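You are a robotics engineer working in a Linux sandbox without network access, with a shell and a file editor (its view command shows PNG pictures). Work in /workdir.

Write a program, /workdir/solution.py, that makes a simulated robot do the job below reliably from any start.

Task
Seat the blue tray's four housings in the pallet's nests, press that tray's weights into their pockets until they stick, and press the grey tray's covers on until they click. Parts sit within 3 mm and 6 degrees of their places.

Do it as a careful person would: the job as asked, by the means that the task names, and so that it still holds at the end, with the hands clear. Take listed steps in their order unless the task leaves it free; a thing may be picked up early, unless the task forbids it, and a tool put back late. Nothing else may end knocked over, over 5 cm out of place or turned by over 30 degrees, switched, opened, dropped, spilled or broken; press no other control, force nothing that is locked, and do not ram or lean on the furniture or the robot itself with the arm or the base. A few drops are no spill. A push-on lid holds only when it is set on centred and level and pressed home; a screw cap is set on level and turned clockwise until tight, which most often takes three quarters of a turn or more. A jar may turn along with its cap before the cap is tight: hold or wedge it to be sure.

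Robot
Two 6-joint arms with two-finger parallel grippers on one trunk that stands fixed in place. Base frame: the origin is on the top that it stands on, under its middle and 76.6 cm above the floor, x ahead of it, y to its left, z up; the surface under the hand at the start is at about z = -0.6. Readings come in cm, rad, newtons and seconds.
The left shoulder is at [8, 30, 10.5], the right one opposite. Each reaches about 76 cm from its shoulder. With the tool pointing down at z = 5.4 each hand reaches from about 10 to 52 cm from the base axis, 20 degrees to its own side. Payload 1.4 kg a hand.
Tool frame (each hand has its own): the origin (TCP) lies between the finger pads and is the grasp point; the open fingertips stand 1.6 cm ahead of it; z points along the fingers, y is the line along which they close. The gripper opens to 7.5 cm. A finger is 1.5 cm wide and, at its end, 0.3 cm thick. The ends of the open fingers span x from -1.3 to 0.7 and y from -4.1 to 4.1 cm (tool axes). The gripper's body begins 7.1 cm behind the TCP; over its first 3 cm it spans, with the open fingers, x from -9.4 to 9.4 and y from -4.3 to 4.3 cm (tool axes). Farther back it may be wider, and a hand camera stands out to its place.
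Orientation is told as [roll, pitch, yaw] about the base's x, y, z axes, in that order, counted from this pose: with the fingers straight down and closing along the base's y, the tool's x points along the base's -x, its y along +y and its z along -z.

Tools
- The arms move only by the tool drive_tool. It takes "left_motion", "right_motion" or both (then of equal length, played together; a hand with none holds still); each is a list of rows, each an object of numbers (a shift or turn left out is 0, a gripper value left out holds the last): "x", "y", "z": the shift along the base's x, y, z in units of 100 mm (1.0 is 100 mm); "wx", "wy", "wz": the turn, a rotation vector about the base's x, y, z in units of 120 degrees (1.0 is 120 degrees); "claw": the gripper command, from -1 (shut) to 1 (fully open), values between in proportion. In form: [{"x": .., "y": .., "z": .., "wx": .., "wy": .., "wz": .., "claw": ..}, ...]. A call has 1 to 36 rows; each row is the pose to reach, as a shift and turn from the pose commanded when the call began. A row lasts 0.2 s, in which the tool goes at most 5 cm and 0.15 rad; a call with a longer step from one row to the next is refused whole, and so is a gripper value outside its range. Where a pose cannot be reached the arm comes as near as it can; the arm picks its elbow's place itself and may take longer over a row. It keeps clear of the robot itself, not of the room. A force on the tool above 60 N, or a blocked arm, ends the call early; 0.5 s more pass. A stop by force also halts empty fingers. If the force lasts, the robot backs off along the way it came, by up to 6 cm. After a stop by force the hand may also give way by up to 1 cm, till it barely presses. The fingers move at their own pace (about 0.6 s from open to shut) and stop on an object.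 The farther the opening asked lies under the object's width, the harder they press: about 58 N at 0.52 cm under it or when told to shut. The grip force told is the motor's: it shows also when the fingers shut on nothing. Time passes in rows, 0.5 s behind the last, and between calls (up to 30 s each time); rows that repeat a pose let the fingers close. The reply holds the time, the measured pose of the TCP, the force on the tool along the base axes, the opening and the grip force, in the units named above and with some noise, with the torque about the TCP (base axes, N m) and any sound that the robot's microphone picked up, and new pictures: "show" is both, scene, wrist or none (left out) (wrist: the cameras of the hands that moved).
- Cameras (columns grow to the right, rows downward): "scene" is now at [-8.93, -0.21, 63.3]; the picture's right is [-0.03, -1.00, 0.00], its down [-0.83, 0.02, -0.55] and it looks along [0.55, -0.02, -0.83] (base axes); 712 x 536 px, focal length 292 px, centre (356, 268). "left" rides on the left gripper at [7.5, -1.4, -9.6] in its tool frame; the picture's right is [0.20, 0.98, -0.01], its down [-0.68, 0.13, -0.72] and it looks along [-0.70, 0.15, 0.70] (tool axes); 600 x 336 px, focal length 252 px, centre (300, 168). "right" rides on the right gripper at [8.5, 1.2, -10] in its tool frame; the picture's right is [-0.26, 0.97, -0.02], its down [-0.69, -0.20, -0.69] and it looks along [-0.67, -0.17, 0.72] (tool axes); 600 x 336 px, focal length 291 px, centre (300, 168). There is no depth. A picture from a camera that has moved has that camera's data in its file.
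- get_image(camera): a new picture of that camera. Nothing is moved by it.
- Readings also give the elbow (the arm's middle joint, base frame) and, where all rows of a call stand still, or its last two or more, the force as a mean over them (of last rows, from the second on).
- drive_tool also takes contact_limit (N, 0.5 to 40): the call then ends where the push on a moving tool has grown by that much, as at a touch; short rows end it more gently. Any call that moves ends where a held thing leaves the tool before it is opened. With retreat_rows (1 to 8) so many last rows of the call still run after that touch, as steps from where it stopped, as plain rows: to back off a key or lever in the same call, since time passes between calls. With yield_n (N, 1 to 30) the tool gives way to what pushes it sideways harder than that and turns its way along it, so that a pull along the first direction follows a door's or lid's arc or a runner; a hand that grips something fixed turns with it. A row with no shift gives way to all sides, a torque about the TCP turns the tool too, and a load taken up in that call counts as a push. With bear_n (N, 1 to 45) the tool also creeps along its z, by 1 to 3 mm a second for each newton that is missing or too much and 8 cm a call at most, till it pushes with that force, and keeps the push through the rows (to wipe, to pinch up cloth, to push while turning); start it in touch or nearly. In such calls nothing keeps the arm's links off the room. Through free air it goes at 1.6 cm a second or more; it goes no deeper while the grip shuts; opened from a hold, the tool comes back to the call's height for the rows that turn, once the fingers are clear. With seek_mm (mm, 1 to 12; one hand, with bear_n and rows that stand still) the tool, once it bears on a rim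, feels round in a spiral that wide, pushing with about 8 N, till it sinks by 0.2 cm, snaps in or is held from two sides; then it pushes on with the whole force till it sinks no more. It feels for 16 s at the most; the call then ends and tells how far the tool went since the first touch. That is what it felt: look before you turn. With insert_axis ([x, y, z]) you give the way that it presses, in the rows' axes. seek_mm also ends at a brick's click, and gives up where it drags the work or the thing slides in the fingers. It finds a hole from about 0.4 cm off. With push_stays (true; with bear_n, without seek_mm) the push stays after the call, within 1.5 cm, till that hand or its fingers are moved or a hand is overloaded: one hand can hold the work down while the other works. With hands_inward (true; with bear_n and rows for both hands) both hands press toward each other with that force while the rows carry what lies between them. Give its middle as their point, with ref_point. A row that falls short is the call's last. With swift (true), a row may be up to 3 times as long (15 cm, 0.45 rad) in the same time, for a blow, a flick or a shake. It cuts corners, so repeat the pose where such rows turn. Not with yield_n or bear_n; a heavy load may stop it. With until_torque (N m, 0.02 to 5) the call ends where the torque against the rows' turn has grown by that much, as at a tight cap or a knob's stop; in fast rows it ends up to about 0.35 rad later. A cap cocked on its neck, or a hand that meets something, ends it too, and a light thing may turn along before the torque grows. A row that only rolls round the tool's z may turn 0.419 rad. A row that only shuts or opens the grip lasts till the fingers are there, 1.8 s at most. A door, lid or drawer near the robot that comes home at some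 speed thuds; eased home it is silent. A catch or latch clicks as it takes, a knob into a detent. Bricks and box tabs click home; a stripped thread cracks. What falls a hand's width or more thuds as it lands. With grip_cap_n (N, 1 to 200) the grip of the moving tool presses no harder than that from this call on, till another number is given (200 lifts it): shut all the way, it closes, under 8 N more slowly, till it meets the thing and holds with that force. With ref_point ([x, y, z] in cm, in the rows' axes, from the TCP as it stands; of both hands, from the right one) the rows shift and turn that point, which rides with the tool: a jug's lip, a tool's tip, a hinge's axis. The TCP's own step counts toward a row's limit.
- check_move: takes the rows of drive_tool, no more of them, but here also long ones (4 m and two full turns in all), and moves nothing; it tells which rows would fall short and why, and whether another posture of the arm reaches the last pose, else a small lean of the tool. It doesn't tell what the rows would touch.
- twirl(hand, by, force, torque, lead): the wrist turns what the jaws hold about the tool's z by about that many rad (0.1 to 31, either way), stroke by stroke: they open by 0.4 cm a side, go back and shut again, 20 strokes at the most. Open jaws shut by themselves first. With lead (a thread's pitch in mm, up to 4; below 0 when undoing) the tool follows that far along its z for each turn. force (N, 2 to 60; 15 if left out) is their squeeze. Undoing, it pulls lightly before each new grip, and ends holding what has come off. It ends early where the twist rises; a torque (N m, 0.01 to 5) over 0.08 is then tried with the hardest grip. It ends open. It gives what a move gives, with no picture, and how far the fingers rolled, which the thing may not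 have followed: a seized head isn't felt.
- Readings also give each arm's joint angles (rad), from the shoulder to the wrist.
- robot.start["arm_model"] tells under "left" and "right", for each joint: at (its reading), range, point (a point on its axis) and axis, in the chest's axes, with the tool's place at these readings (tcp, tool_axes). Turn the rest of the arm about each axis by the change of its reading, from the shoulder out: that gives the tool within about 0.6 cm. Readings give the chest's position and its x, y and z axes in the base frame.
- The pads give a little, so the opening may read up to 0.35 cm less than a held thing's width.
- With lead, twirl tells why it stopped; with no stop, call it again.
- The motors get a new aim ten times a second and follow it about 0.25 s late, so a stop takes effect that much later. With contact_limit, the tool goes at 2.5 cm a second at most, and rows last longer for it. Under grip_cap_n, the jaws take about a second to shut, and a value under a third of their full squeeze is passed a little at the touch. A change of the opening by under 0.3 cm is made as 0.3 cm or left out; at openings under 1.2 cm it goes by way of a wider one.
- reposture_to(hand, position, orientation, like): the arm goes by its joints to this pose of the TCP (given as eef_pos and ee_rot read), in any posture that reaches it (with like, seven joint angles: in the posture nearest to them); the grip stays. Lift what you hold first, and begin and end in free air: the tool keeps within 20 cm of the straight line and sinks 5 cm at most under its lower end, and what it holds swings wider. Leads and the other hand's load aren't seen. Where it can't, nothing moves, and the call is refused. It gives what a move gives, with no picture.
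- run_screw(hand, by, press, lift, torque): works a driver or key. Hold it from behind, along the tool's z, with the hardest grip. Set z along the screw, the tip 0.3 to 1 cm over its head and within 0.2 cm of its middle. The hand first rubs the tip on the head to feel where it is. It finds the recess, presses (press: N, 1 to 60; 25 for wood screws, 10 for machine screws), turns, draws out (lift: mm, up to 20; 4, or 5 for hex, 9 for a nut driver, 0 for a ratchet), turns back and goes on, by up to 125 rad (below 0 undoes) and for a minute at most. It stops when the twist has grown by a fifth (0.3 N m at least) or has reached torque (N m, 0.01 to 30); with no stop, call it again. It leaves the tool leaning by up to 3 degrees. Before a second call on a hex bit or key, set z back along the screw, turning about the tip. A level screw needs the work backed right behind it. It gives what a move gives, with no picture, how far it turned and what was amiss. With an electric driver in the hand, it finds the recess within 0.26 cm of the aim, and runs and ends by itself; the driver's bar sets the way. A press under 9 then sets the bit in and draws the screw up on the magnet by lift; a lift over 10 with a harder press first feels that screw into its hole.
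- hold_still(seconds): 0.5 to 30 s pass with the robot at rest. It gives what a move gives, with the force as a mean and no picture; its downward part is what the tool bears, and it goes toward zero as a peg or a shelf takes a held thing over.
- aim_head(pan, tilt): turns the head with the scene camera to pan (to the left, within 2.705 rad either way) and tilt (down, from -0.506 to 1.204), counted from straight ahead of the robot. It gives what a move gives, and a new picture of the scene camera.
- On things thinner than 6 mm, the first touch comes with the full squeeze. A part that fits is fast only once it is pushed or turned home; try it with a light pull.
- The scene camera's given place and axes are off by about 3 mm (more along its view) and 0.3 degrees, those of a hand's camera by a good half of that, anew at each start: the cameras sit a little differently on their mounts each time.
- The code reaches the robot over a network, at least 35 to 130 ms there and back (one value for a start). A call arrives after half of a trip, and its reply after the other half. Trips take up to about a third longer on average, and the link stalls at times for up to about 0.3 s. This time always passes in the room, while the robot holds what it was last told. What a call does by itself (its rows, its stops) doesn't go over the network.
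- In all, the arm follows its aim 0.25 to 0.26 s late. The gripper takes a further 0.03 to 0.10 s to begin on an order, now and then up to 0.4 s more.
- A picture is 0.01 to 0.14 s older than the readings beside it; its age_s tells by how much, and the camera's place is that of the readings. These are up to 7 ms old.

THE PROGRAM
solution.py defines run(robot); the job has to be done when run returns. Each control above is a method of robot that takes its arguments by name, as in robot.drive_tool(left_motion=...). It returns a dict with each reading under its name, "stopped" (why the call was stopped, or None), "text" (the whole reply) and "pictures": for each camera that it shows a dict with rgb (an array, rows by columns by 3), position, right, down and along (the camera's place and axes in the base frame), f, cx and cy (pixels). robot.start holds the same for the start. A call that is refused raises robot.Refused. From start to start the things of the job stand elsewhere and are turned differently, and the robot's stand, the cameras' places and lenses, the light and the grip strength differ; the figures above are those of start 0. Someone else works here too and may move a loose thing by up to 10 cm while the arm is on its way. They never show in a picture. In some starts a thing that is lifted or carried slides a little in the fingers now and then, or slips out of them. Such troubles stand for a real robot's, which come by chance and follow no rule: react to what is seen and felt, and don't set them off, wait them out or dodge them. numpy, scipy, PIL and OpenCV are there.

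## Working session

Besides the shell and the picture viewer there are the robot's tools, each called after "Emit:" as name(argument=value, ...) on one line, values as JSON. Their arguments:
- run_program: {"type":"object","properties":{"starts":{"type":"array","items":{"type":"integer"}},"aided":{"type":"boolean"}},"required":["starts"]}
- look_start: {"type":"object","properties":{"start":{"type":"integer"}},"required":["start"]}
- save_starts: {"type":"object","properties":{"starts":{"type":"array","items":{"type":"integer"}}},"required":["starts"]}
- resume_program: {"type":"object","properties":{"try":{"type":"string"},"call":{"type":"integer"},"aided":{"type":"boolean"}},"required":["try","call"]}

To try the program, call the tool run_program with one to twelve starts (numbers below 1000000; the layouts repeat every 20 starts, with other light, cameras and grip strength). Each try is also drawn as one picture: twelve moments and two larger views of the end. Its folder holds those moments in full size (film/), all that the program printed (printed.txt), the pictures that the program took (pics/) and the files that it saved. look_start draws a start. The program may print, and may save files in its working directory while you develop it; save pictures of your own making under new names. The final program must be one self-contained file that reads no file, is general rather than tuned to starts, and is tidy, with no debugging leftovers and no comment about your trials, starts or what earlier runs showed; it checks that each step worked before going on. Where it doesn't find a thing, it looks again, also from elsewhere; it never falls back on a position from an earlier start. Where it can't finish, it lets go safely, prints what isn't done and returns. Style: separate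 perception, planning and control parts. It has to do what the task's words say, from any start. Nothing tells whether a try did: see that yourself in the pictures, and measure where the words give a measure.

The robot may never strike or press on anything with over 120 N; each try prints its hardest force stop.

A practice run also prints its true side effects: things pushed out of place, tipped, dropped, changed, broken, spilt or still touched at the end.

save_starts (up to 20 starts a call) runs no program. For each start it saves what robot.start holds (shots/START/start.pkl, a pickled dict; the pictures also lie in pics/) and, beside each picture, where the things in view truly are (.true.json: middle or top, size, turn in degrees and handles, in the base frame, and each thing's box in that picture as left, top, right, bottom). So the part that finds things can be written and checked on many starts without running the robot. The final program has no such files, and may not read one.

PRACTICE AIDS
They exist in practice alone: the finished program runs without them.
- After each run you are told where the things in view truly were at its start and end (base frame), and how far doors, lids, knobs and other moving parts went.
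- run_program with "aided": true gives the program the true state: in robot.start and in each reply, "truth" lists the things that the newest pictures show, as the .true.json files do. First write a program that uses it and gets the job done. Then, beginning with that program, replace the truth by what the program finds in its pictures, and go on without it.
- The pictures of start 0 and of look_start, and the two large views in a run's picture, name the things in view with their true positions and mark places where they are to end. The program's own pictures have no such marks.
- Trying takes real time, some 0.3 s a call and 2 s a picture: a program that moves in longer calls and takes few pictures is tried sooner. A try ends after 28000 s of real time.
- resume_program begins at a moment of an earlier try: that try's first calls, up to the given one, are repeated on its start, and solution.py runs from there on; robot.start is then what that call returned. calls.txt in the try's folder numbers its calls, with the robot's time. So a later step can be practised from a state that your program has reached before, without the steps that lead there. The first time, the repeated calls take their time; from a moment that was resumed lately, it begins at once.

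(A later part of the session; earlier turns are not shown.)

```bash
cd /workdir && cat src/f_control.py; cat dev/harness.py; cat dev/build.sh
```

```text
# =============================================================================
# Control: one arm
# =============================================================================

class Setback(Exception):
    """A step didn't work; the scene has to be looked at anew."""


class Arm:
    STIFFNESS = np.array([190.0, 190.0, 190.0, 20.0, 20.0, 20.0])      # N m per rad

    def __init__(self, robot, hand, world, planner):
        self.robot, self.hand, self.world, self.planner = robot, hand, world, planner
        self.tool, self.camera = world.tools[hand], world.cameras[hand]
        self.force, self.sounds, self.parked = np.zeros(3), [], False
        self.read(robot.start)
        self.aim = self.wanted = self.tool.reading
        self.lead = np.zeros(3)

    def read(self, reply):
        axes = Rotation.from_euler("xyz", reply[f"{self.hand}_ee_rot"]).as_matrix() @ FINGERS_DOWN
        self.tool.read(frame(reply[f"{self.hand}_eef_pos"], axes), reply[f"{self.hand}_opening"])
        self.force = np.array(reply.get(f"{self.hand}_mean force", reply[f"{self.hand}_contact_force"]))
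        self.sounds.append(str(reply.get("heard") or ""))

    def drive(self, aims, opening=None):
        """Plays poses as rows. Returns why that ended early, or None."""
        self.parked = False
        for first in range(0, len(aims), 36):
            chunk = np.array(aims[first:first + 36])
            moves = np.c_[(origin(chunk) - origin(self.aim)) / 10, rotvec(chunk @ inv(self.aim)) / (120 * DEG)]
            claw = {} if opening is None else {"claw": float(2 * opening / FULLY_OPEN - 1)}
            rows = [dict(zip(("x", "y", "z", "wx", "wy", "wz"), move.tolist()), **claw) for move in moves]
            reply = self.robot.drive_tool(**{f"{self.hand}_motion": rows})
            self.read(reply)
            self.aim = chunk[-1]
            if reply["stopped"] or "out of reach" in reply["text"]:
                self.aim, self.lead = self.tool.reading, np.zeros(3)
                return reply["stopped"] or "out of reach"
        return None

    def grip(self, opening):
        self.drive([self.aim] * 3, opening)

    def travel(self, goal, opening=None, height=None):
        """Goes over everything to a true pose."""
        height = self.planner.safe_height(self.tool, goal) if height is None else height
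        _, *arc, end = self.planner.route(self.tool, goal, height)
        self.wanted, self.lead = end, np.zeros(3)
        hitch = self.drive(in_steps([self.aim, arc[0]], 1.6) + in_steps(arc, 4.5) + in_steps([arc[-1], end], 1.6) + [end],
                           opening)
        if hitch and norm(origin(end) - origin(self.tool.reading)) > 1:
            raise Setback(f"the {self.hand} arm didn't arrive ({hitch})")

    def steer(self, goal, opening=None, step=1.0):
        """A short straight move that also makes up for what the last one fell short by."""
        self.lead = np.clip(self.lead + 0.7 * (origin(self.wanted) - origin(self.tool.reading)), -0.45, 0.45)
        self.wanted = within_reach(self.tool.chain, self.tool.reading_for(goal)[None])[0]
        aim = shifted(self.wanted, self.lead)
        self.drive(in_steps([self.aim, aim], step) + [aim], opening)

    def is_at(self, goal, tolerance):
        error = origin(goal) - origin(self.tool.pose)
        return norm(error * [1, 1, 0.6]) < tolerance

    def settle(self, goal, tolerance):
        for _ in range(7):
            if self.is_at(goal, tolerance) or self.force[2] > 14:
                return
            self.steer(goal)

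    def rise(self, by, opening=None):
        self.wanted, self.lead = self.tool.reading, np.zeros(3)
        self.steer(shifted(self.tool.pose, by * UP), opening)

    def push(self, forces):
        """Bears on what the tool touches with one force per row, by aiming each soft joint past its place."""
        chain = self.tool.chain
        joints = chain.inverse(self.wanted)[0]
        torques = np.array(forces) @ chain.forward(joints)[1][:, :3].T / 100
        aims = chain.forward(np.clip(joints + torques / self.STIFFNESS, chain.low + 0.02, chain.high - 0.02))[0]
        return self.drive(in_steps([self.aim, *aims], 1.0))

    def press_home(self, limit=48):
        """Presses straight down, harder and harder, till something snaps. Returns whether it did."""
        self.wanted = self.tool.reading
        asked = 0.0
        while not self.snapped() and self.force[2] < limit and asked < 90:
            more = np.clip(limit + 2 - self.force[2], 4, 20 if self.force[2] < 10 else 8)
            if self.push(np.outer(asked + more * np.array([0.5, 1, 1]), -UP)):
                break
            asked += more
        self.push(np.outer([asked / 2, 0], -UP))
        return self.snapped()

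    def snapped(self):
        return any("snap" in sound or "click" in sound for sound in self.sounds)

    def photograph(self):
        self.camera.take(self.robot.get_image(camera=self.hand)["pictures"][self.hand])

    def look(self):
        """Takes a picture and learns from it. Returns the things seen."""
        self.photograph()
        return self.world.observe(self.camera)[0]

    def hover_over(self, place, height, turn=0):
        """Brings the open hand to where its camera has a place in the middle of its free view."""
        x, y, _ = place - self.tool.chain.points[0]
        yaw = np.arctan2(y, x) + turn * DEG
        tip = place - (0.2 * height + 1) * np.array([np.cos(yaw), np.sin(yaw), 0]) + height * UP
        goal = tool_pose(tip, yaw / DEG)
        self.travel(goal, FULLY_OPEN, goal[2, 3])

    def park(self, bearing=60):
        side = 1 if self.hand == "left" else -1
        tip = self.tool.chain.points[0] * FLAT + rot(side * bearing * DEG * UP) @ [26, 0, 13]
        self.travel(tool_pose(tip, side * bearing), height=tip[2])
        self.parked = True


# =============================================================================
# Control: the job
# =============================================================================

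# How far a part may shift and turn as the fingers close on it, and as it is let go.
IN_GRIP = {HOUSING: spread(0.4, 0.5, 6, 5), WEIGHT: spread(0.12, 0.1, 2.5, 2), COVER: spread(0.15, 0.12, 3, 4)}
LET_GO = {HOUSING: spread(0.3, 0.3, 4, 4), WEIGHT: spread(0.1, 0.15, 3, 2), COVER: spread(0.15, 0.15, 2, 2)}
# How far a part may lie off its seat (see Seat.offset).
SEATED = {HOUSING: (0.2, 0.2, 3.0, 3.5), WEIGHT: (0.22, 0.3, 5.0, 5.0), COVER: (0.2, 0.35, 3.0, 3.5)}
# How far over its seat a part is lined up.
LINE_UP = {HOUSING: 1.2, WEIGHT: 0.65, COVER: 0.95}


class Job:
    def __init__(self, robot):
        self.robot = robot
        self.world = World(robot.start)
        self.planner = Planner(self.world)
        self.arms = {hand: Arm(robot, hand, self.world, self.planner) for hand in self.world.tools}
        self.scene = self.world.cameras["scene"]
        self.pallet, self.stations = None, []

    def run(self):
        try:
            self.find_pallet()
            for hand in ("right", "left"):
                self.calibrate(self.use(hand))
            for done, shape in enumerate((HOUSING, WEIGHT, COVER)):
                self.fit_all(shape, done)
        except Setback as trouble:
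            print(f"Giving up: {trouble}.")
        self.clear_away()

    def use(self, hand):
        for arm in self.arms.values():
            if arm.hand != hand and not arm.parked:
                arm.park()
        return self.arms.get(hand)

    def clear_away(self):
        self.use(None)

    def overview(self):
        self.clear_away()
        self.scene.take(self.robot.get_image(camera="scene")["pictures"]["scene"])
        return self.world.observe(self.scene)

    def find_pallet(self):
        self.overview()
        found = self.world.discover(self.scene, PALLET, 1, np.array([30.0, 0, 0]), 40)
        if not found:
            raise Setback("the pallet is nowhere to be seen")
        self.pallet = found[0]
        self.planner.keep_clear_behind(self.pallet)
        self.stations = [Station(self.pallet, nest) for nest in NESTS]
        for shape in (HOUSING, WEIGHT, COVER):
            self.discover(self.scene, shape)

    def discover(self, camera, shape):
        wanted = len(self.stations) - len(self.world.all(shape))
        if wanted > 0:
            self.world.discover(camera, shape, wanted, origin(self.pallet.pose), 38 if shape is COVER else 47, True)

    def calibrate(self, arm):
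        """Looks at the pallet from a few sides, to learn where this arm's tool and camera truly are."""
        for height, turn in ((10, 0), (7, 45), (7, -45)):
            arm.hover_over(origin(self.pallet.pose), height, turn)
            arm.photograph()
            self.world.measure_fingers(arm.camera)
            self.world.observe(arm.camera)

    def loose(self, shape):
        done = [station.parts.get(shape) for station in self.stations]
        return [part for part in self.world.all(shape) if part not in done]

    def fit_all(self, shape, done):
        for _ in range(9):
            seats = [station.seat(shape) for station in self.stations if len(station.parts) == done]
            if not seats:
                return
            try:
                if len(self.loose(shape)) < len(seats):
                    self.recover(shape)
                move = self.loose(shape) and self.planner.next_move(shape, self.loose(shape), seats)
                if not move:
                    return
                hand, part, seat = move
                self.transfer(self.use(hand), part, seat)
            except Setback as trouble:
                print(f"Setback: {trouble}.")
                for arm in self.arms.values():
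                    for part in self.world.things:
                        if part.parent is arm.tool:
                            part.put(self.world.table, part.pose, NUDGED)
                            arm.grip(arm.tool.opening + 1)
                self.recover(shape)

    def recover(self, shape):
        _, missed = self.overview()
        for part in missed.intersection(self.loose(shape)):
            self.world.things.remove(part)
        self.discover(self.scene, shape)

    def transfer(self, arm, part, seat):
        grasp, seat = self.pick(arm, part, seat)
        self.bring(arm, part, grasp, seat)
        self.lower(arm, part, seat)
        fast = part.shape is HOUSING
        if seat.station and part.shape is COVER:
            fast = arm.press_home()
        self.let_go(arm, part, grasp, seat)
        if not seat.station:
            return
        if not fast and (seat.offset(part) < SEATED[part.shape]).all():
            fast = self.press_on(arm, part, seat)
        if fast and (seat.offset(part) < SEATED[part.shape]).all():
            seat.station.parts[part.shape] = part

    def pick(self, arm, part, seat):
        shape = part.shape
        _, grasp, seat = self.planner.best_grasp(arm.tool, part, seat)
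        clear = shape.top - origin(grasp.pose @ frame(FINGERTIP))[2]
        arm.travel(shifted(part.pose @ grasp.pose, (clear + 3.5) * UP), grasp.opening)
        if part not in arm.look():
            raise Setback(f"a {shape.name} isn't where it was")
        arm.settle(shifted(part.pose @ grasp.pose, (clear + 0.7) * UP), 0.15)
        if part not in arm.look():
            raise Setback(f"a {shape.name} isn't where it was")
        arm.settle(shifted(part.pose @ grasp.pose, (clear + 0.7) * UP), 0.2)
        arm.settle(part.pose @ grasp.pose, 0.07 if shape is WEIGHT else 0.13)
        if shape is HOUSING and part.parent is self.world.table:
            self.planner.cleared.append(origin(inv(self.world.table.pose) @ part.pose) - shape.foot * UP)
        arm.grip(0)
        part.put(arm.tool, part.pose, IN_GRIP[shape])
        self.check_hold(arm, part, grasp)
        arm.rise(1.5)
        arm.look()
        return grasp, seat

    def check_hold(self, arm, part, grasp):
        if abs(arm.tool.opening - grasp.width) > 0.25:
            raise Setback(f"the {part.shape.name} isn't held")

    def over(self, arm, part, seat, gap):
        """The tool pose that holds a part that far over its seat."""
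        return shifted(seat.pose, gap * UP) @ inv(part.pose) @ arm.tool.pose

    def bring(self, arm, part, grasp, seat):
        arm.travel(self.over(arm, part, seat, 4.0))
        self.check_hold(arm, part, grasp)
        part.loosen(IN_GRIP[part.shape] / 3)
        arm.look()
        tolerance = 0.2 if part.shape is HOUSING or not seat.station else 0.07
        for _ in range(4):
            arm.settle(self.over(arm, part, seat, LINE_UP[part.shape]), tolerance)
            arm.look()
            if arm.is_at(self.over(arm, part, seat, LINE_UP[part.shape]), 1.5 * tolerance):
                break

    def lower(self, arm, part, seat):
        arm.sounds.clear()
        free = arm.force[2]
        step = 0.4 if part.shape is HOUSING else 0.17
        for gap in np.arange(LINE_UP[part.shape] - step, -0.1, -step):
            arm.steer(self.over(arm, part, seat, gap))
            if arm.force[2] > max(free, 0) + 6:
                break

    def let_go(self, arm, part, grasp, seat):
        pose = part.pose
        arm.grip(grasp.opening)
        part.put(seat.parent, shifted(seat.pose, (origin(pose) - origin(seat.pose)) * FLAT), LET_GO[part.shape])
        if seat.station:
            seat.parent.loosen(spread(0.1, 0.02, 0.03 if part.shape is HOUSING else 1, 0.7))
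        arm.rise(3.0 if part.shape is HOUSING else 1.5)
        if part not in arm.look():
            raise Setback(f"the {part.shape.name} isn't where it was let go")

    def press_on(self, arm, part, seat):
        top = frame(part.shape.top * UP)
        press = self.planner.best_press(arm.tool, seat.pose @ top, part)
        goal = seat.pose @ top @ press
        arm.steer(shifted(goal, 1.0 * UP), 0)
        arm.settle(shifted(goal, 0.5 * UP), 0.15)
        arm.steer(goal)
        fast = arm.press_home()
        arm.rise(3)
        part.loosen(spread(0.1, 0.1, 2, 2))
        seat.parent.loosen(spread(0.1, 0.03, 1, 0.7))
        arm.look()
        return fast


def run(robot):
    Job(robot).run()

# ---- development harness (not part of the final program)
import sys as _sys, pickle as _pk, os as _os, time as _time, traceback as _tb
np.set_printoptions(precision=2,suppress=True,linewidth=220)
_NM={'pallet':'nest pallet','housing':'speaker housing','weight':'ballast weight','cover':'housing cover'}
_CEN={'pallet':[0,0,-1.275],'housing':[0,0,-1.8],'weight':[0,0,-.25],'cover':[0,0,.05]}
class _S: f=None; log=[]; truth=None; fits=[]; job=None; n=0; save=True
def _w(*a): print(*a,file=_S.f)
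def _nm(t): return f'{t.shape.name[0].upper()}{(t.slot[0]-67)//6}' if hasattr(t,'shape') else 'fing'
def note(kind,t,n,sup,surp,ch,slack): _S.fits.append(f"{_nm(t)}{'~' if slack else ''}:{n}/{sup:.2f}/{surp:.0f}")
def _true(t):
    T=[x for x in _S.truth or [] if x['name']==_NM[t.shape.name]]
    if not T: return None
    c=apply(t.pose,[_CEN[t.shape.name]])[0]; x=min(T,key=lambda x:norm(x['centre']-c)); tc=np.array(x['centre'])
    if t.shape is COVER: tc=tc-.25*np.array([np.cos(x['yaw']*DEG),np.sin(x['yaw']*DEG),0])
    return tc,c,x
class _Robot:
    def __init__(s,r): s._r=r; s.start=r.start; s.Refused=r.Refused; _S.log.append(('start',{},dict(r.start)))
    def __getattr__(s,name):
        def call(**kw):
            try: r=getattr(s._r,name)(**kw)
            except s.Refused as e: _w('REFUSED',name,e); _S.log.append((name,kw,str(e))); raise
            _S.log.append((name,kw,dict(r))); _S.n+=1
            if r.get('truth'): _S.truth=r['truth']
            if name=='drive_tool':
                h='left' if 'left_motion' in kw else 'right'; st=[f.name for f in _tb.extract_stack()[-5:-2]]
                x=[l for l in r['text'].split('\n') if not l.startswith(('left_','right_','chest','head','time','left joints allow','right joints allow'))]
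                w=_S.job.arms[h].wanted
                _w(f"  #{_S.n} t{r['time']:.0f} {'.'.join(st)} {h[0]}{len(kw[h+'_motion'])}",np.array(r[h+'_eef_pos']),'e',r[h+'_eef_pos']-origin(w),'F',np.round(r.get(h+'_mean force',r[h+'_contact_force'])).astype(int),'o',r[h+'_opening'],*x)
            return r
        return call
def _overlay(W,cam,seen,tag):
    im=(255*(np.clip(cam.picture.rgb,0,255)/255)**.7).astype(np.uint8); k=2; im=cv2.resize(im,None,fx=k,fy=k,interpolation=cv2.INTER_CUBIC)
    for t in W.things:
        o=W.visible_outline(cam,t)
        if o:
            for u in cam.picture.pixels(apply(inv(cam.pose)@t.pose,o.points[::1 if cam.parent else 2])): cv2.circle(im,tuple(np.round((u+.5)*k-.5).astype(int).tolist()),1,(0,255,0) if t in seen else (255,0,0),-1)
    cv2.putText(im,tag,(6,30),0,1,(255,255,0),2); _os.makedirs('ov',exist_ok=True); cv2.imwrite(f'ov/{_S.n:04d}.jpg',im[...,::-1],[1,88])
def _install():
    ob=World.observe
    def observe(W,cam,*a,**k):
        if _S.fits: _w('   earlier fits',*_S.fits)
        _S.fits=[]; r=ob(W,cam,*a,**k); _w(f'  #{_S.n} LOOK',*_S.fits); _S.fits=[]
        if cam.parent:
            near=sorted([t for t in W.things if apart(t.pose,cam.parent.pose)<6 and t.shape is not PALLET],key=lambda t:t.slot[0]); o=[]
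            for t in near:
                x=_true(t)
                if x: o+=[_nm(t),'err',x[1]-x[0],f"yaw {(yaw_of(t.pose)/DEG-x[2]['yaw']+90)%180-90:.1f} tilt {tilt_of(t.pose)/DEG:.1f}/{x[2]['tilt']}"]
                if t.parent is cam.parent: u=_S.job.world.belief.mean[t.slot]; o+=['inhand',np.r_[u[:3],u[3:]/DEG]]
            if o: _w('      ',*o)
        _overlay(W,cam,r[0],str(_S.n)); return r
    World.observe=observe
    for name in [n for n in vars(Job) if n not in('run','__init__','use','over','loose','check_hold','clear_away','report') and callable(getattr(Job,n)) and not isinstance(vars(Job)[n],staticmethod)]:
        def wrap(f,name=name):
            def g(self,*a,**k):
                d=[_nm(x) if isinstance(x,Thing) else x.hand if isinstance(x,Arm) else x.name if isinstance(x,Shape) else origin(x.pose) if isinstance(x,Seat) else '' for x in a]
                _w('>',name,*d); r=f(self,*a,**k); p=[x for x in a if isinstance(x,Thing)]; s=[x for x in a if isinstance(x,Seat)]
                if p and s and name!='pick': _w('<',name,'offset',s[0].offset(p[0]),origin(p[0].pose)-origin(s[0].pose),r if isinstance(r,(bool,np.bool_)) else '')
                return r
            return g
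        setattr(Job,name,wrap(getattr(Job,name)))
def run(robot):
    _S.f=open('out.txt','w',buffering=1); _install(); t0=_time.time(); c0=_time.process_time(); pr=print
    def both(*a,**k):
        pr(*a,**k)
        if 'file' not in k: _w('PRINT',*a)
    globals()['print']=both
    try:
        _S.job=Job(_Robot(robot)); _S.job.run()
    except BaseException: _w(_tb.format_exc()); raise
    finally:
        print('done',[len(s.parts) for s in _S.job.stations],'real',round(_time.time()-t0),'cpu',round(_time.process_time()-c0))
        if _S.save: _pk.dump(_S.log,open('log.pkl','wb'))
cd /workdir
if [ "$1" = final ]; then cat src/*.py | grep -v '# DEV' > solution.py; else cat src/*.py dev/harness.py > solution.py; fi
python3 -m py_compile solution.py; wc -l solution.py
```

```bash
cd /workdir && sh dev/build.sh
```

```text
1372 solution.py
```

Emit:
run_program(starts=[0,7], aided=true)

```text
start 0: the program ran to its end; ended at 248 s after 199 calls; force stops 0; side effects: none; picture: runs/013_start0/film.png
truly, at the start (base frame, cm): nest pallet middle [29.8, -0.7, 0.6], turned -83.0 degrees; speaker housing middle [25.1, 19.2, 2.0], turned 17.0 degrees; speaker housing middle [25.7, 31.1, 2.0], turned -54.0 degrees; speaker housing middle [37.4, 18.8, 2.0], turned 135.0 degrees; speaker housing middle [37.9, 29.2, 2.0], turned 157.0 degrees; ballast weight middle [46.8, 18.8, 1.2], turned -177.0 degrees; housing cover middle [38.5, -20.2, 0.6], turned -95.0 degrees; ballast weight middle [47.0, 24.0, 1.2], turned -179.0 degrees; housing cover middle [40.2, -31.2, 0.6], turned 178.0 degrees; ballast weight middle [46.9, 28.5, 1.2], turned -164.0 degrees; housing cover middle [25.3, -20.7, 0.6], turned 127.0 degrees; ballast weight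 middle [46.4, 33.5, 1.2], turned 172.0 degrees; housing cover middle [24.2, -31.8, 0.6], turned 38.0 degrees; housing tray middle [33.9, 25.5, 0.4], turned 93.0 degrees; work board middle [38.4, 36.1, -0.4], turned -87.0 degrees; cover tray middle [31.9, -26.0, -0.2], turned -88.0 degrees
truly, at the end (base frame, cm): nest pallet middle [29.8, -0.7, 0.6], turned -83.0 degrees; speaker housing middle [24.3, -6.6, 2.4], turned 7.0 degrees; speaker housing middle [25.7, 31.1, 2.0], turned -54.0 degrees; speaker housing middle [37.4, 18.8, 2.0], turned 135.0 degrees; speaker housing middle [37.9, 29.2, 2.0], turned 157.0 degrees; ballast weight middle [46.8, 18.8, 1.2], turned -177.0 degrees; housing cover middle [38.5, -20.2, 0.6], turned -95.0 degrees; ballast weight middle [47.0, 24.0, 1.2], turned -179.0 degrees; housing cover middle [40.2, -31.2, 0.6], turned 178.0 degrees; ballast weight middle [46.9, 28.5, 1.2], turned -164.0 degrees; housing cover middle [25.3, -20.7, 0.6], turned 127.0 degrees; ballast weight middle [46.4, 33.5, 1.2], turned 172.0 degrees; housing cover middle [24.2, -31.8, 0.6], turned 38.0 degrees; steel weight middle [27.3, -55.1, 0.9], turned -61.0 degrees; steel weight middle [27.2, -51.6, 0.7], turned 4.0 degrees; steel weight middle [27.2, -48.3, 0.9], turned 46.0 degrees
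truly, parts that move: kitchen scale tare button slides from 0 (shut) to 2 (open) mm: -0 at the start, -0 to -0 on the way, -0 at the end
done [0, 0, 0, 0] real 306 cpu 19

start 7: the program ran to its end; ended at 346 s after 308 calls; force stops 0; side effects: none; picture: runs/013_start7/film.png
truly, at the start (base frame, cm): nest pallet middle [34.1, 5.3, 0.9], turned -93.0 degrees; speaker housing middle [31.5, 24.8, 2.2], turned 1.0 degrees; speaker housing middle [29.9, 37.8, 2.2], turned -5.0 degrees; speaker housing middle [43.6, 24.2, 2.2], turned -51.0 degrees; speaker housing middle [44.3, 36.8, 2.2], turned -171.0 degrees; ballast weight middle [53.3, 21.2, 1.4], turned -7.0 degrees; housing cover middle [39.0, -14.8, 0.9], turned 43.0 degrees; ballast weight middle [53.2, 26.0, 1.4], turned 163.0 degrees; housing cover middle [37.6, -26.5, 0.9], turned 164.0 degrees; ballast weight middle [53.9, 31.2, 1.4], turned -167.0 degrees; housing cover middle [23.9, -10.9, 1.0], turned 110.0 degrees; ballast weight middle [54.6, 36.7, 1.4], turned 8.0 degrees; housing cover middle [24.0, -25.0, 0.9], turned 161.0 degrees; housing tray middle [40.6, 30.1, 0.6], turned 85.0 degrees; steel weight middle [31.7, -39.9, 1.2], turned -11.0 degrees; work board middle [46.6, 39.9, -0.2], turned -95.0 degrees
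truly, at the end (base frame, cm): nest pallet middle [34.1, 5.3, 0.9], turned -93.0 degrees; speaker housing middle [27.7, 0.4, 2.6], turned -3.0 degrees; speaker housing middle [29.9, 37.8, 2.2], turned -5.0 degrees; speaker housing middle [40.1, -0.3, 2.6], turned -3.0 degrees; speaker housing middle [44.3, 36.9, 2.2], turned -170.0 degrees; ballast weight middle [53.3, 21.2, 1.4], turned -6.0 degrees; housing cover middle [39.0, -14.8, 0.9], turned 43.0 degrees; ballast weight middle [27.7, 0.4, 2.7], turned 176.0 degrees; housing cover middle [37.6, -26.5, 0.9], turned 164.0 degrees; ballast weight middle [53.9, 31.3, 1.4], turned -167.0 degrees; housing cover middle [27.5, 0.4, 4.7], turned 177.0 degrees; ballast weight middle [54.6, 36.8, 1.4], turned 8.0 degrees; housing cover middle [24.0, -25.0, 0.9], turned 161.0 degrees; steel weight middle [25.1, -53.8, 2.0], turned 79.0 degrees; steel weight middle [22.2, -48.7, 1.1], turned -70.0 degrees; steel weight middle [23.8, -56.2, 1.7], turned -51.0 degrees
done [3, 0, 0, 0] real 445 cpu 25
```

```bash
cd /workdir && head -120 runs/013_start0/out.txt | cut -c1-260
```

```text
> find_pallet
> overview
  #1 t3 use.park.travel l13 [19.16 52.65 14.51] e [ 0.14  0.08 -0.04] F [1 3 1] o 7.49
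  #2 t6 use.park.travel r13 [ 19.05 -52.57  14.38] e [ 0.03 -0.02 -0.17] F [ 1 -3  1] o 7.49
  #3 LOOK
> discover  housing
> discover  weight
> discover  cover
> calibrate right
  #4 t15 calibrate.hover_over.travel r19 [27.94 -3.25 13.64] e [-0.21  0.3   0.01] F [-3 -2 -2] o 7.49
   earlier fits P0:628/0.97/0 H1:78/0.96/1 H2:80/0.97/1 H3:79/0.97/1 H4:74/0.91/1 W5:55/1.00/1 W6:53/1.00/2 W7:60/1.00/1 W8:57/0.96/2 C9:128/0.89/1 C10:128/0.86/0 C11:128/0.91/0 C12:128/0.86/1 fing:88/0.00/0
  #5 LOOK P0:431/0.96/3 C9:75/1.00/1 H4:70/0.99/1 H3:60/0.79/3 W5:59/0.97/2 W7:60/0.83/4 W8:60/0.87/1 W6:35/0.91/3
  #6 t18 calibrate.hover_over.travel r10 [29.38 -2.65 10.04] e [ 0.06 -0.12 -0.08] F [3 3 1] o 7.49
   earlier fits fing:88/0.06/2
  #7 LOOK P0:413/0.94/3 H4:91/0.98/2 H3:71/0.77/1
  #8 t23 calibrate.hover_over.travel r16 [26.93 -0.36 10.2 ] e [ 0.02 -0.16 -0.23] F [2 2 1] o 7.49
   earlier fits fing:88/0.23/7
  #9 LOOK P0:373/0.92/3 C9:119/0.97/2 C12:84/0.95/2 C10:118/0.90/3 H3:45/0.93/1 W7:43/0.86/3
  #10 t28 use.park.travel r21 [ 18.7  -53.59  14.66] e [-0.02 -0.04  0.16] F [ 1 -3  2] o 7.49
> calibrate left
  #11 t33 calibrate.hover_over.travel l20 [28.12  0.9  13.53] e [-0.14 -0.21  0.08] F [-3  3 -2] o 7.49
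   earlier fits fing:88/0.00/0
  #12 LOOK P0:462/0.95/1 C9:105/0.90/2 C12:62/0.87/2 C11:62/0.85/3 H3:38/1.00/3 W5:28/1.00/1 C10:58/0.88/1
  #13 t36 calibrate.hover_over.travel l10 [27.36 -0.86 10.6 ] e [-0.17 -0.05 -0.04] F [ 3 -4  1] o 7.49
   earlier fits fing:88/0.00/0
  #14 LOOK P0:352/0.93/3 H3:94/1.00/2 C9:87/0.89/1 H4:54/1.00/2 C10:56/0.91/0 H2:47/1.00/0 W8:51/0.88/3 W7:41/0.88/1
  #15 t40 calibrate.hover_over.travel l16 [29.94  1.42 10.73] e [-0.06  0.05 -0.07] F [ 3 -4  1] o 7.49
   earlier fits fing:88/0.00/0
  #16 LOOK P0:385/0.93/5 C12:121/0.86/4 C11:116/0.84/1 C9:75/0.87/1 C10:74/0.77/0
> fit_all housing 
> transfer left H4 [24.41 -7.12  4.25]
> pick left H4 [24.41 -7.12  4.25]
  #17 t45 g.pick.travel l19 [24.12 22.96  9.12] e [-0.05 -0.08 -0.03] F [2 0 1] o 2.24
  #18 LOOK H4:77/0.97/3 H1:77/0.99/1 P0:80/0.99/2 H3:67/1.00/3 W6:27/0.46/3 W6~:27/0.70/19
       H4 err [ 0.34 -0.43  0.11] yaw 0.5 tilt 0.3/0
  #19 t47 pick.settle.steer l4 [23.75 23.15  6.57] e [-0.16  0.08  0.3 ] F [1 0 2] o 2.24
  #20 t48 pick.settle.steer l2 [24.   23.05  6.26] e [-0.   -0.   -0.02] F [0 0 1] o 2.24
  #21 LOOK H4:78/0.94/2 H1:70/1.00/1 H3:63/1.00/1 P0:57/0.96/1
       H4 err [ 0.34 -0.42  0.09] yaw 0.6 tilt 0.4/0
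  #22 t50 pick.settle.steer l4 [23.9  23.16  4.04] e [ 0.03  0.12 -0.03] F [ 0 -1  1] o 2.24
  #23 t51 g.pick.grip l3 [23.89 23.02  4.09] e [ 0.02 -0.02  0.02] F [0 1 6] o 0.34
  #24 t52 pick.rise.steer l3 [23.95 22.91  5.5 ] e [ 0.05 -0.12 -0.09] F [ 0  0 -2] o 0.29
  #25 LOOK H4:72/0.84/3 H1:78/1.00/1 H3:83/0.98/3 P0:54/0.98/1
       H4 err [ 0.5  -0.59 -0.15] yaw 1.8 tilt 6.3/5 inhand [ 0.03 -0.22 -0.52  6.04 -1.81  3.09]
> bring left H4  [24.4  -7.14  4.2 ]
  #26 t56 g.bring.travel l14 [23.64 -2.51  8.84] e [0.13 0.24 0.03] F [0 0 1] o 0.29
  #27 LOOK H4:66/0.89/5 P0:206/0.91/1 C9:128/0.91/1 H3:94/0.98/5 C12:49/1.00/1 C10:50/0.92/0 W5:35/0.80/1
       H4 err [ 0.07 -0.5   0.15] yaw 0.5 tilt 1.4/1 inhand [-0.02 -0.02 -0.25  5.18  0.07  1.97]
  #28 t58 bring.settle.steer l5 [23.58 -3.11  6.05] e [-0.1  -0.01  0.23] F [0 1 1] o 0.29
  #29 LOOK H4:68/0.93/2 P0:222/0.91/0 C9:128/0.90/2 C12:43/1.00/1
       H4 err [ 0.07 -0.54  0.13] yaw 0.8 tilt 0.4/0 inhand [-0.01  0.01 -0.25  5.04 -0.01  2.29]
< bring offset [0.04 1.43 0.41 0.19] [-0.04  0.01  1.43] 
> lower left H4 [24.41 -7.14  4.2 ]
  #30 t60 g.lower.steer l2 [23.55 -3.13  5.42] e [-0.08 -0.01 -0.02] F [1 1 0] o 0.29
  #31 t60 g.lower.steer l2 [23.6  -3.19  5.04] e [-0.04 -0.07  0.  ] F [0 1 1] o 0.29
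  #32 t62 g.lower.steer l2 [23.54 -3.15  4.77] e [-0.1  -0.02  0.13] F [0 1 3] o 0.29
< lower offset [0.09 0.14 0.29 0.18] [-0.09 -0.02  0.14] 
> let_go left H4  [24.41 -7.14  4.2 ]
  #33 t63 g.let_go.grip l3 [23.64 -3.24  4.7 ] e [ 0.   -0.11  0.06] F [0 0 2] o 2.18
  #34 t65 let_go.rise.steer l5 [23.72 -3.33  7.47] e [ 0.07 -0.12 -0.23] F [-1  0 -2] o 2.18
  #35 LOOK P0:229/0.89/0 H4:77/0.92/1 C9:128/0.92/0 C12:51/1.00/1 H3:39/1.00/1
       H4 err [ 0.18 -0.47  0.16] yaw 0.9 tilt 3.3/0
< let_go offset [0.13 0.16 3.34 0.44] [0.01 0.13 0.16] 
< transfer offset [0.13 0.16 3.34 0.44] [0.01 0.13 0.16] 
> transfer left H4 [24.42 -7.11  4.21]
> pick left H4 [24.42 -7.11  4.21]
  #36 t67 g.pick.travel l4 [23.42 -2.96  9.71] e [-0.11 -0.05 -0.  ] F [-2  3 -1] o 2.18
  #37 LOOK P0:237/0.92/1 H4:79/0.90/1 C9:128/0.95/2 H3:79/0.94/0 C12:47/1.00/0
       H4 err [ 0.18 -0.48  0.19] yaw 0.5 tilt 3.3/0
  #38 t69 pick.settle.steer l4 [23.44 -2.86  7.1 ] e [-0.17  0.04  0.22] F [-1  1  2] o 2.18
  #39 t70 pick.settle.steer l2 [23.44 -2.92  6.87] e [-0.15 -0.02 -0.03] F [-2  2  0] o 2.18
  #40 LOOK P0:209/0.91/2 H4:81/0.85/3 C9:112/0.93/1
       H4 err [ 0.16 -0.46  0.22] yaw 0.3 tilt 3.1/0
  #41 t71 pick.settle.steer l2 [23.89 -3.09  6.86] e [ 0.21 -0.24 -0.05] F [-3  4  0] o 2.18
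  #42 t72 pick.settle.steer l2 [23.78 -3.    6.84] e [ 0.17 -0.11 -0.09] F [ 2 -2  0] o 2.18
  #43 t73 pick.settle.steer l2 [23.58 -2.89  6.84] e [-0.02  0.   -0.1 ] F [ 2 -4  0] o 2.18
  #44 t75 pick.settle.steer l4 [23.51 -2.66  4.98] e [-0.07  0.25  0.24] F [0 0 1] o 2.18
  #45 t76 pick.settle.steer l2 [23.54 -2.78  4.72] e [-0.03  0.13 -0.02] F [-2  3 -1] o 2.18
  #46 t77 pick.settle.steer l2 [23.58 -2.9   4.74] e [0.01 0.01 0.  ] F [-3  2  0] o 2.18
  #47 t78 g.pick.grip l3 [23.56 -3.16  4.91] e [-0.01 -0.25  0.17] F [-1  2  3] o 0.31
  #48 t79 pick.rise.steer l3 [23.57 -3.12  6.14] e [ 0.    0.03 -0.27] F [ 0 -1 -2] o 0.29
  #49 LOOK H4:70/0.92/1 P0:217/0.88/1 C9:109/0.93/1
       H4 err [-0.01 -0.45  0.24] yaw 2.0 tilt 0.9/2 inhand [-0.12  0.   -0.04  1.51 -1.53  3.56]
> bring left H4  [24.44 -7.11  4.21]
  #50 t81 g.bring.travel l4 [23.98 -3.48  8.87] e [ 0.03 -0.22  0.03] F [-1  2 -1] o 0.29
  #51 LOOK H4:65/0.95/1 P0:212/0.92/2 C9:128/0.91/1 H3:80/0.95/1 C12:43/1.00/0 W5:38/0.76/0
       H4 err [-0.03 -0.49  0.11] yaw 2.2 tilt 2.0/3 inhand [-0.12 -0.02 -0.18  0.78 -2.99  4.15]
  #52 t83 bring.settle.steer l4 [23.88 -3.01  6.25] e [-0.01  0.25  0.12] F [0 0 2] o 0.29
  #53 t84 bring.settle.steer l2 [23.93 -3.09  6.04] e [-0.01  0.14 -0.1 ] F [-2  3 -1] o 0.29
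  #54 LOOK H4:65/0.91/2 P0:215/0.90/2 C9:115/0.93/0
       H4 err [ 0.03 -0.45  0.2 ] yaw 1.5 tilt 0.5/5 inhand [-0.11 -0.02 -0.17  0.9  -2.92  4.1 ]
< bring offset [0.19 1.09 0.49 0.02] [-0.12  0.15  1.09] 
> lower left H4 [24.45 -7.12  4.2 ]
  #55 t86 g.lower.steer l2 [24.05 -3.27  5.81] e [ 0.   -0.03  0.09] F [0 0 1] o 0.29
  #56 t87 g.lower.steer l2 [23.96 -3.24  5.34] e [-0.05 -0.03  0.02] F [0 0 2] o 0.29
  #57 t88 g.lower.steer l2 [23.79 -3.16  5.1 ] e [-0.2   0.06  0.19] F [ 2 -1  8] o 0.31
< lower offset [0.18 0.18 0.35 0.19] [-0.17  0.07  0.18] 
> let_go left H4  [24.45 -7.12  4.2 ]
  #58 t90 g.let_go.grip l3 [23.81 -3.13  5.15] e [-0.18  0.09  0.24] F [0 0 1] o 2.21
  #59 t92 let_go.rise.steer l5 [23.84 -3.12  7.91] e [ 0.01 -0.02 -0.24] F [ 1 -1 -1] o 2.21
  #60 LOOK P0:218/0.88/2 H4:75/0.82/2 C9:128/0.91/1 C12:45/1.00/0 H3:48/0.98/0
       H4 err [ 0.15 -0.45  0.26] yaw -0.3 tilt 2.6/0
< let_go offset [0.24 0.25 2.67 1.83] [0.06 0.23 0.25] 
< transfer offset [0.24 0.25 2.67 1.83] [0.06 0.23 0.25] 
> transfer left H4 [24.45 -7.12  4.21]
> pick left H4 [24.45 -7.12  4.21]
  #61 t94 g.pick.travel l4 [23.67 -2.86  9.77] e [-0.03 -0.06 -0.14] F [ 1  0 -2] o 2.21
  #62 LOOK P0:238/0.91/1 H4:78/0.87/1 C9:128/0.91/0 H3:88/0.93/0 C12:46/1.00/0
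       H4 err [ 0.14 -0.45  0.29] yaw -0.7 tilt 2.8/0
  #63 t96 pick.settle.steer l4 [23.58 -2.68  7.47] e [-0.15  0.15  0.33] F [0 1 1] o 2.21
  #64 t96 pick.settle.steer l2 [23.66 -2.83  7.1 ] e [-0.09 -0.   -0.01] F [-2  3  0] o 2.21
  #65 LOOK P0:207/0.92/1 H4:79/0.87/3 C9:114/0.93/1
       H4 err [ 0.11 -0.45  0.3 ] yaw -1.1 tilt 2.5/0
  #66 t98 pick.settle.steer l4 [23.8  -3.02  4.98] e [ 0.02 -0.13  0.11] F [0 0 2] o 2.21
  #67 t99 pick.settle.steer l2 [23.78 -2.84  4.78] e [ 0.02  0.01 -0.12] F [ 0 -2  0] o 2.21
  #68 t101 g.pick.grip l3 [23.74 -3.11  4.95] e [-0.02 -0.26  0.05] F [ 2 -2  4] o 0.31
  #69 t102 pick.rise.steer l3 [23.76 -3.14  6.15] e [ 0.01 -0.05 -0.3 ] F [ 0 -1 -2] o 0.31
  #70 LOOK H4:68/0.89/1 P0:211/0.87/2 C9:111/0.95/0
       H4 err [-0.11 -0.31  0.47] yaw -1.2 tilt 3.2/3 inhand [-0.16  0.05  0.15  3.22 -0.39  0.93]
> bring left H4  [24.45 -7.13  4.21]
```

View /workdir/runs/013_start7/film.png

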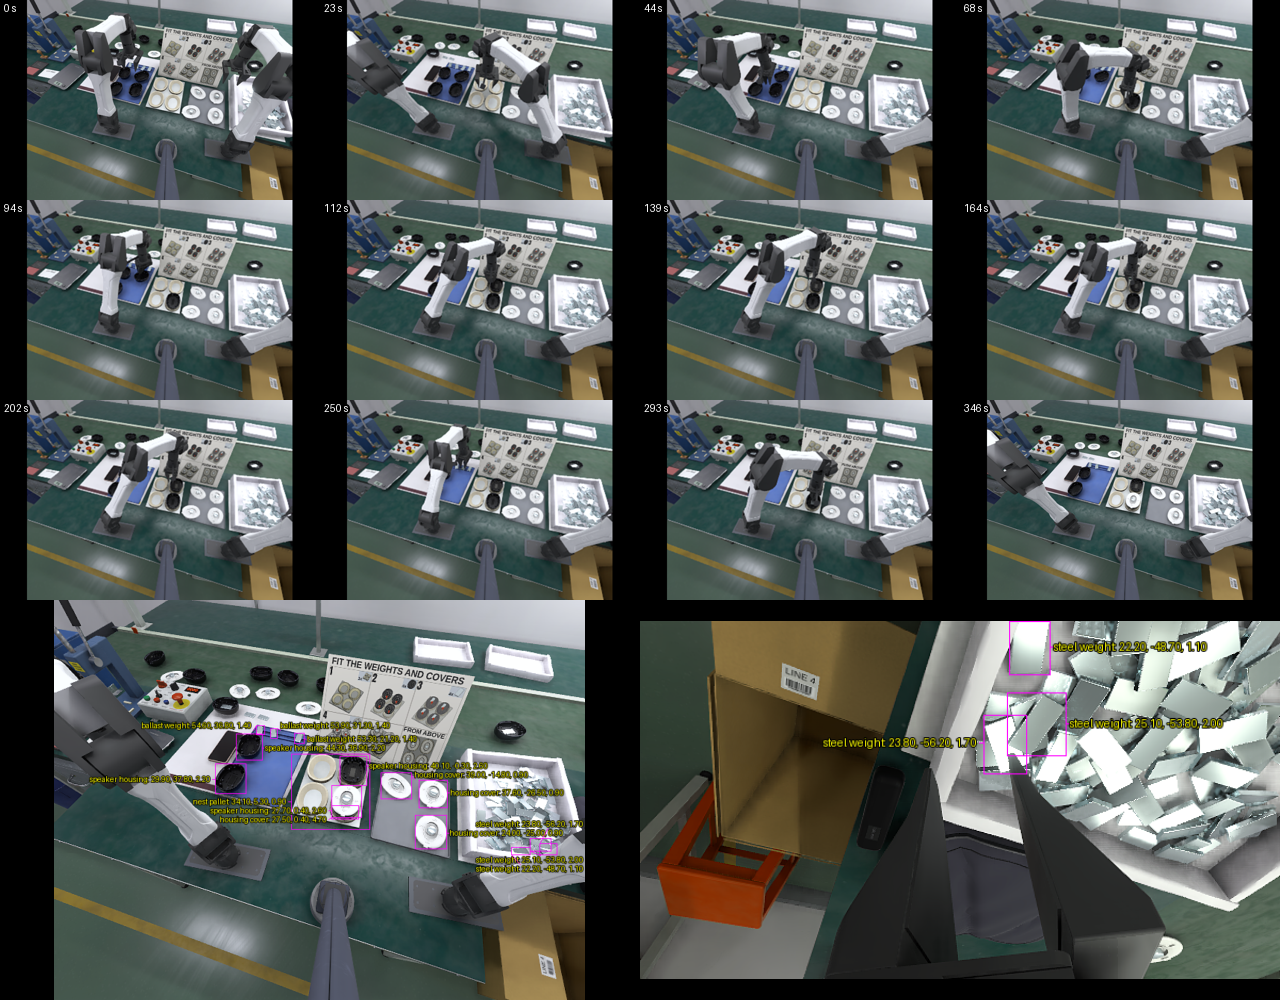

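```bash
cd /workdir && cat dev/mont.py; ls runs/013_start0/ov | head -30; python3 - <<'E'
import cv2,numpy as np
a=[cv2.imread(f'runs/013_start0/ov/{n:04d}.jpg') for n in (29,35)]
cv2.imwrite('v/a.png',np.vstack(a))
E
grep -n -v 'steer\|LOOK\|travel' runs/013_start7/out.txt | cut -c1-200 | tail -90
```

```text
import sys,pickle,cv2,numpy as np
def mont(ims,cols,out):
    h=max(i.shape[0] for i in ims);w=max(i.shape[1] for i in ims)
    ims=[cv2.copyMakeBorder(i,0,h-i.shape[0],0,w-i.shape[1],0) for i in ims]
    while len(ims)%cols: ims.append(ims[0]*0)
    cv2.imwrite(out,np.vstack([np.hstack(ims[i:i+cols]) for i in range(0,len(ims),cols)])[...,::-1])
def gam(im,g=.6): return (255*(im/255.)**g).astype(np.uint8)
def lab(im,t): im=np.ascontiguousarray(im).copy(); cv2.putText(im,str(t),(4,16),0,.55,(255,255,0),2); return im
0003.jpg
0005.jpg
0007.jpg
0009.jpg
0012.jpg
0014.jpg
0016.jpg
0018.jpg
0021.jpg
0025.jpg
0027.jpg
0029.jpg
0035.jpg
0037.jpg
0040.jpg
0049.jpg
0051.jpg
0054.jpg
0060.jpg
0062.jpg
0065.jpg
0070.jpg
0072.jpg
0074.jpg
0080.jpg
0082.jpg
0085.jpg
0089.jpg
0091.jpg
0093.jpg
274:       H3 err [-0.02 -0.19  0.56] yaw 0.7 tilt 1.1/1 inhand [ 0.06  0.06 -0.15  4.05  0.63  0.66]
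278:       H3 err [-0.01 -0.13  0.46] yaw 0.9 tilt 0.2/1 inhand [ 0.1   0.06 -0.15  4.14  0.35  1.28]
279:< bring offset [0.1  1.4  0.1  1.35] [ 0.09 -0.02  1.4 ] 
280:> lower left H3 [40.19 -0.5   4.56]
284:< lower offset [0.09 0.22 0.6  0.61] [-0.09  0.03  0.22] 
285:> let_go left H3  [40.19 -0.5   4.56]
286:  #170 t196 g.let_go.grip l3 [40.13  3.24  4.39] e [-0.03 -0.07 -0.12] F [-4  2  0] o 2.21
289:       H3 err [ 0.03 -0.26  0.41] yaw 2.8 tilt 2.2/0
290:< let_go offset [0.13 0.25 2.21 3.23] [-0.01  0.13  0.25] 
291:< transfer offset [0.13 0.25 2.21 3.23] [-0.01  0.13  0.25] 
292:> transfer left H3 [40.16 -0.51  4.55]
293:> pick left H3 [40.16 -0.51  4.55]
296:       H3 err [ 0.02 -0.26  0.45] yaw 2.0 tilt 1.6/0
300:       H3 err [ 0.04 -0.25  0.45] yaw 2.0 tilt 1.4/0
304:  #181 t207 g.pick.grip l3 [40.08  3.48  4.98] e [-0.   -0.16  0.19] F [ 2 -1  4] o 0.32
307:       H3 err [-0.12 -0.32  0.2 ] yaw -6.3 tilt 6.4/3 inhand [-0.12 -0.18 -0.39  6.77 -4.01 -5.15]
308:> bring left H3  [40.19 -0.5   4.56]
311:       H3 err [-0.32 -0.26  0.47] yaw -2.9 tilt 3.0/4 inhand [-0.21 -0.16 -0.12  8.09 -2.99 -1.88]
315:       H3 err [-0.26 -0.22  0.48] yaw -1.6 tilt 0.1/4 inhand [-0.19 -0.11 -0.15  7.19 -3.29 -0.72]
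316:< bring offset [0.07 0.91 0.13 1.85] [ 0.07 -0.01  0.91] 
317:> lower left H3 [40.18 -0.51  4.57]
321:< lower offset [0.14 0.44 0.83 0.33] [-0.14  0.03  0.44] 
322:> let_go left H3  [40.18 -0.51  4.57]
323:  #192 t217 g.let_go.grip l3 [40.44  3.41  4.62] e [ 0.04 -0.07  0.12] F [-2  1  1] o 2.2
326:       H3 err [ 0.13 -0.24  0.47] yaw 1.2 tilt 2.8/0
327:< let_go offset [0.18 0.29 2.87 1.61] [0.1  0.14 0.29] 
328:< transfer offset [0.18 0.29 2.87 1.61] [0.1  0.14 0.29] 
329:> transfer left H3 [40.2  -0.54  4.57]
330:> pick left H3 [40.2  -0.54  4.57]
333:       H3 err [ 0.11 -0.23  0.5 ] yaw 1.0 tilt 2.4/0
339:       H3 err [ 0.06 -0.23  0.54] yaw 0.9 tilt 1.9/0
343:  #205 t230 g.pick.grip l3 [40.21  3.44  5.23] e [ 0.02 -0.18  0.29] F [ 2 -1  3] o 0.32
346:       H3 err [-0.03 -0.19  0.51] yaw 2.1 tilt 3.4/4 inhand [ 0.01  0.01 -0.17  4.05 -1.44  2.34]
347:> bring left H3  [40.19 -0.53  4.57]
350:       H3 err [-0.05 -0.15  0.61] yaw 0.4 tilt 1.9/2 inhand [ 0.   -0.03 -0.25  5.3  -0.91  0.91]
355:       H3 err [-0.06 -0.23  0.51] yaw 1.3 tilt 0.5/1 inhand [ 0.03 -0.04 -0.26  4.85 -1.31  1.86]
356:< bring offset [0.19 0.93 0.34 0.75] [0.04 0.18 0.93] 
357:> lower left H3 [40.18 -0.52  4.57]
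361:< lower offset [0.15 0.26 0.29 0.36] [-0.14  0.02  0.25] 
362:> let_go left H3  [40.18 -0.52  4.57]
363:  #217 t242 g.let_go.grip l3 [40.3   3.43  5.01] e [-0.05  0.06  0.11] F [0 0 2] o 2.18
366:       H3 err [ 0.07 -0.22  0.38] yaw 3.9 tilt 3.9/0
367:< let_go offset [0.1  0.2  3.8  3.38] [0.  0.1 0.2] 
368:< transfer offset [0.1  0.2  3.8  3.38] [0.  0.1 0.2] 
369:> fit_all weight 
370:> transfer left W6 [27.83  0.08  2.95]
371:> pick left W6 [27.83  0.08  2.95]
374:       W5 err [ 0.03 -0.11  0.19] yaw 0.6 tilt 0.8/0 W6 err [ 0.05 -0.18  0.21] yaw 0.6 tilt 0.8/0 W7 err [ 0.04 -0.1   0.2 ] yaw 1.1 tilt 1.6/0
383:       W5 err [ 0.03 -0.11  0.19] yaw 0.6 tilt 0.8/0 W6 err [ 0.04 -0.18  0.22] yaw 0.5 tilt 0.8/0 W7 err [ 0.05 -0.1   0.2 ] yaw 1.0 tilt 1.5/0
397:  #243 t268 g.pick.grip l3 [52.98 26.02  3.19] e [-0.04 -0.01  0.1 ] F [-1  0  0] o 2.11
400:       W5 err [ 0.03 -0.2   0.16] yaw 0.5 tilt 0.8/0 W6 err [ 0.03 -0.13  0.05] yaw 0.9 tilt 1.9/0 inhand [-0.12  0.    0.06  0.31  2.11  0.35] W7 err [ 0.05 -0.2   0.18] yaw -0.1 tilt 1.5/0
401:> bring left W6  [27.82  0.08  2.93]
404:       H4 err [-0.06 -0.33  0.22] yaw -1.8 tilt 2.2/0 W6 err [-0.12 -0.35  0.29] yaw 0.5 tilt 2.1/3 inhand [-0.13 -0.    0.12  0.13  0.28  0.56]
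413:       H4 err [-0.07 -0.32  0.24] yaw -1.3 tilt 1.7/0 W6 err [-0.13 -0.35  0.23] yaw 0.7 tilt 2.4/2 inhand [-0.14  0.01  0.13  0.25  0.14  0.64]
418:       H4 err [-0.07 -0.32  0.26] yaw -0.8 tilt 1.2/0 W6 err [-0.09 -0.29  0.25] yaw 0.8 tilt 2.1/2 inhand [-0.15  0.01  0.14  0.18  0.09  0.63]
419:< bring offset [0.05 0.54 0.88 0.38] [-0.02  0.03  0.54] 
420:> lower left W6 [27.63  0.07  3.16]
425:< lower offset [0.03 0.28 0.43 0.22] [ 0.03 -0.    0.28] 
426:> let_go left W6  [27.63  0.07  3.16]
427:  #264 t290 g.let_go.grip l3 [27.34  0.08  4.59] e [-0.08  0.3   0.28] F [ 2 -1  8] o 3.09
430:       H4 err [-0.13 -0.3   0.3 ] yaw 0.4 tilt 0.6/0 W6 err [-0.12 -0.28  0.26] yaw 0.1 tilt 0.4/0
431:< let_go offset [0.02 0.11 0.23 1.31] [0.02 0.02 0.11] 
432:> press_on left W6 [27.57 -0.    3.2 ]
437:  #271 t296 press_on.press_home.push l4 [27.29 -0.03  4.3 ] e [-0.13  0.16 -0.52] F [ 4 -1 28] o 0.0 heard: snap
438:  #272 t298 press_on.press_home.push l4 [27.42 -0.21  4.77] e [ 0.   -0.02 -0.05] F [-1  2  0] o 0.0
441:       H4 err [-0.13 -0.31  0.32] yaw 0.2 tilt 0.3/0 W6 err [-0.1  -0.32  0.28] yaw -0.1 tilt 0.4/0
442:< press_on offset [0.04 0.01 0.3  1.32] [ 0.03 -0.01  0.01] True
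443:< transfer offset [0.04 0.01 0.3  1.32] [ 0.03 -0.01  0.01] 
444:> fit_all cover 
446:> transfer right C9 [27.58 -0.    4.97]
447:> pick right C9 [27.58 -0.    4.97]
450:       C9 err [-0.04 -0.28  0.15] yaw -0.5 tilt 1.3/2
453:       C9 err [-0.05 -0.28  0.15] yaw -0.5 tilt 1.4/2
455:  #281 t314 g.pick.grip r3 [23.5  -9.93  2.92] e [-0.02  0.09 -0.03] F [-2 -2  2] o 2.17
458:       C9 err [-0.05 -0.27  0.11] yaw 0.5 tilt 1.4/1 inhand [-0.02 -0.07  0.    0.03  0.05  0.02]
459:> bring right C9  [27.57 -0.02  4.89]
462:       H4 err [-0.13 -0.29  0.23] yaw 0.0 tilt 0.1/0 W6 err [-0.09 -0.29  0.16] yaw -0.2 tilt 0.1/0 C9 err [ 0.01 -0.37  0.14] yaw 0.3 tilt 0.5/0 inhand [-0.06 -0.1   0.03  0.26 -0.02 -0.09]
471:       H4 err [-0.12 -0.29  0.23] yaw 0.0 tilt 0.1/0 W6 err [-0.09 -0.29  0.16] yaw -0.2 tilt 0.1/0 C9 err [-0.02 -0.4   0.22] yaw -0.4 tilt 0.5/0 inhand [-0.05 -0.08  0.02  0.18  0.09 -0.01]
475:       H4 err [-0.12 -0.3   0.22] yaw 0.1 tilt 0.1/0 W6 err [-0.08 -0.3   0.16] yaw -0.2 tilt 0.1/0 C9 err [-0.02 -0.33  0.17] yaw -0.2 tilt 0.5/0 inhand [-0.05 -0.07  0.03  0.16  0.11  0.01]
476:< bring offset [0.08 0.94 0.45 0.25] [-0.06  0.05  0.94] 
477:> lower right C9 [27.59  0.    4.87]
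484:< lower offset [0.07 0.01 0.24 0.26] [ 0.07 -0.    0.01] 
485:  #303 t336 transfer.press_home.push r4 [26.59  1.67  6.23] e [-0.14 -0.1  -0.56] F [ 1  3 26] o 2.17 heard: snap
486:  #304 t337 transfer.press_home.push r4 [26.78  1.8   6.79] e [0.05 0.03 0.  ] F [-2 -3 -1] o 2.17
487:> let_go right C9  [27.59  0.    4.87]
488:  #305 t339 g.let_go.grip r3 [26.8   1.76  6.78] e [ 0.07 -0.01 -0.01] F [0 1 0] o 3.16
491:       H4 err [-0.11 -0.38  0.22] yaw 0.1 tilt 0.1/0 W6 err [-0.08 -0.38  0.16] yaw -0.2 tilt 0.1/0 C9 err [-0.02 -0.31  0.21] yaw 0.1 tilt 0.3/0
492:< let_go offset [ 0.15 -0.02  0.18  0.02] [ 0.14  0.06 -0.02] 
493:< transfer offset [ 0.15 -0.02  0.18  0.02] [ 0.14  0.06 -0.02] 
495:PRINT done [3, 0, 0, 0] real 445 cpu 25
```

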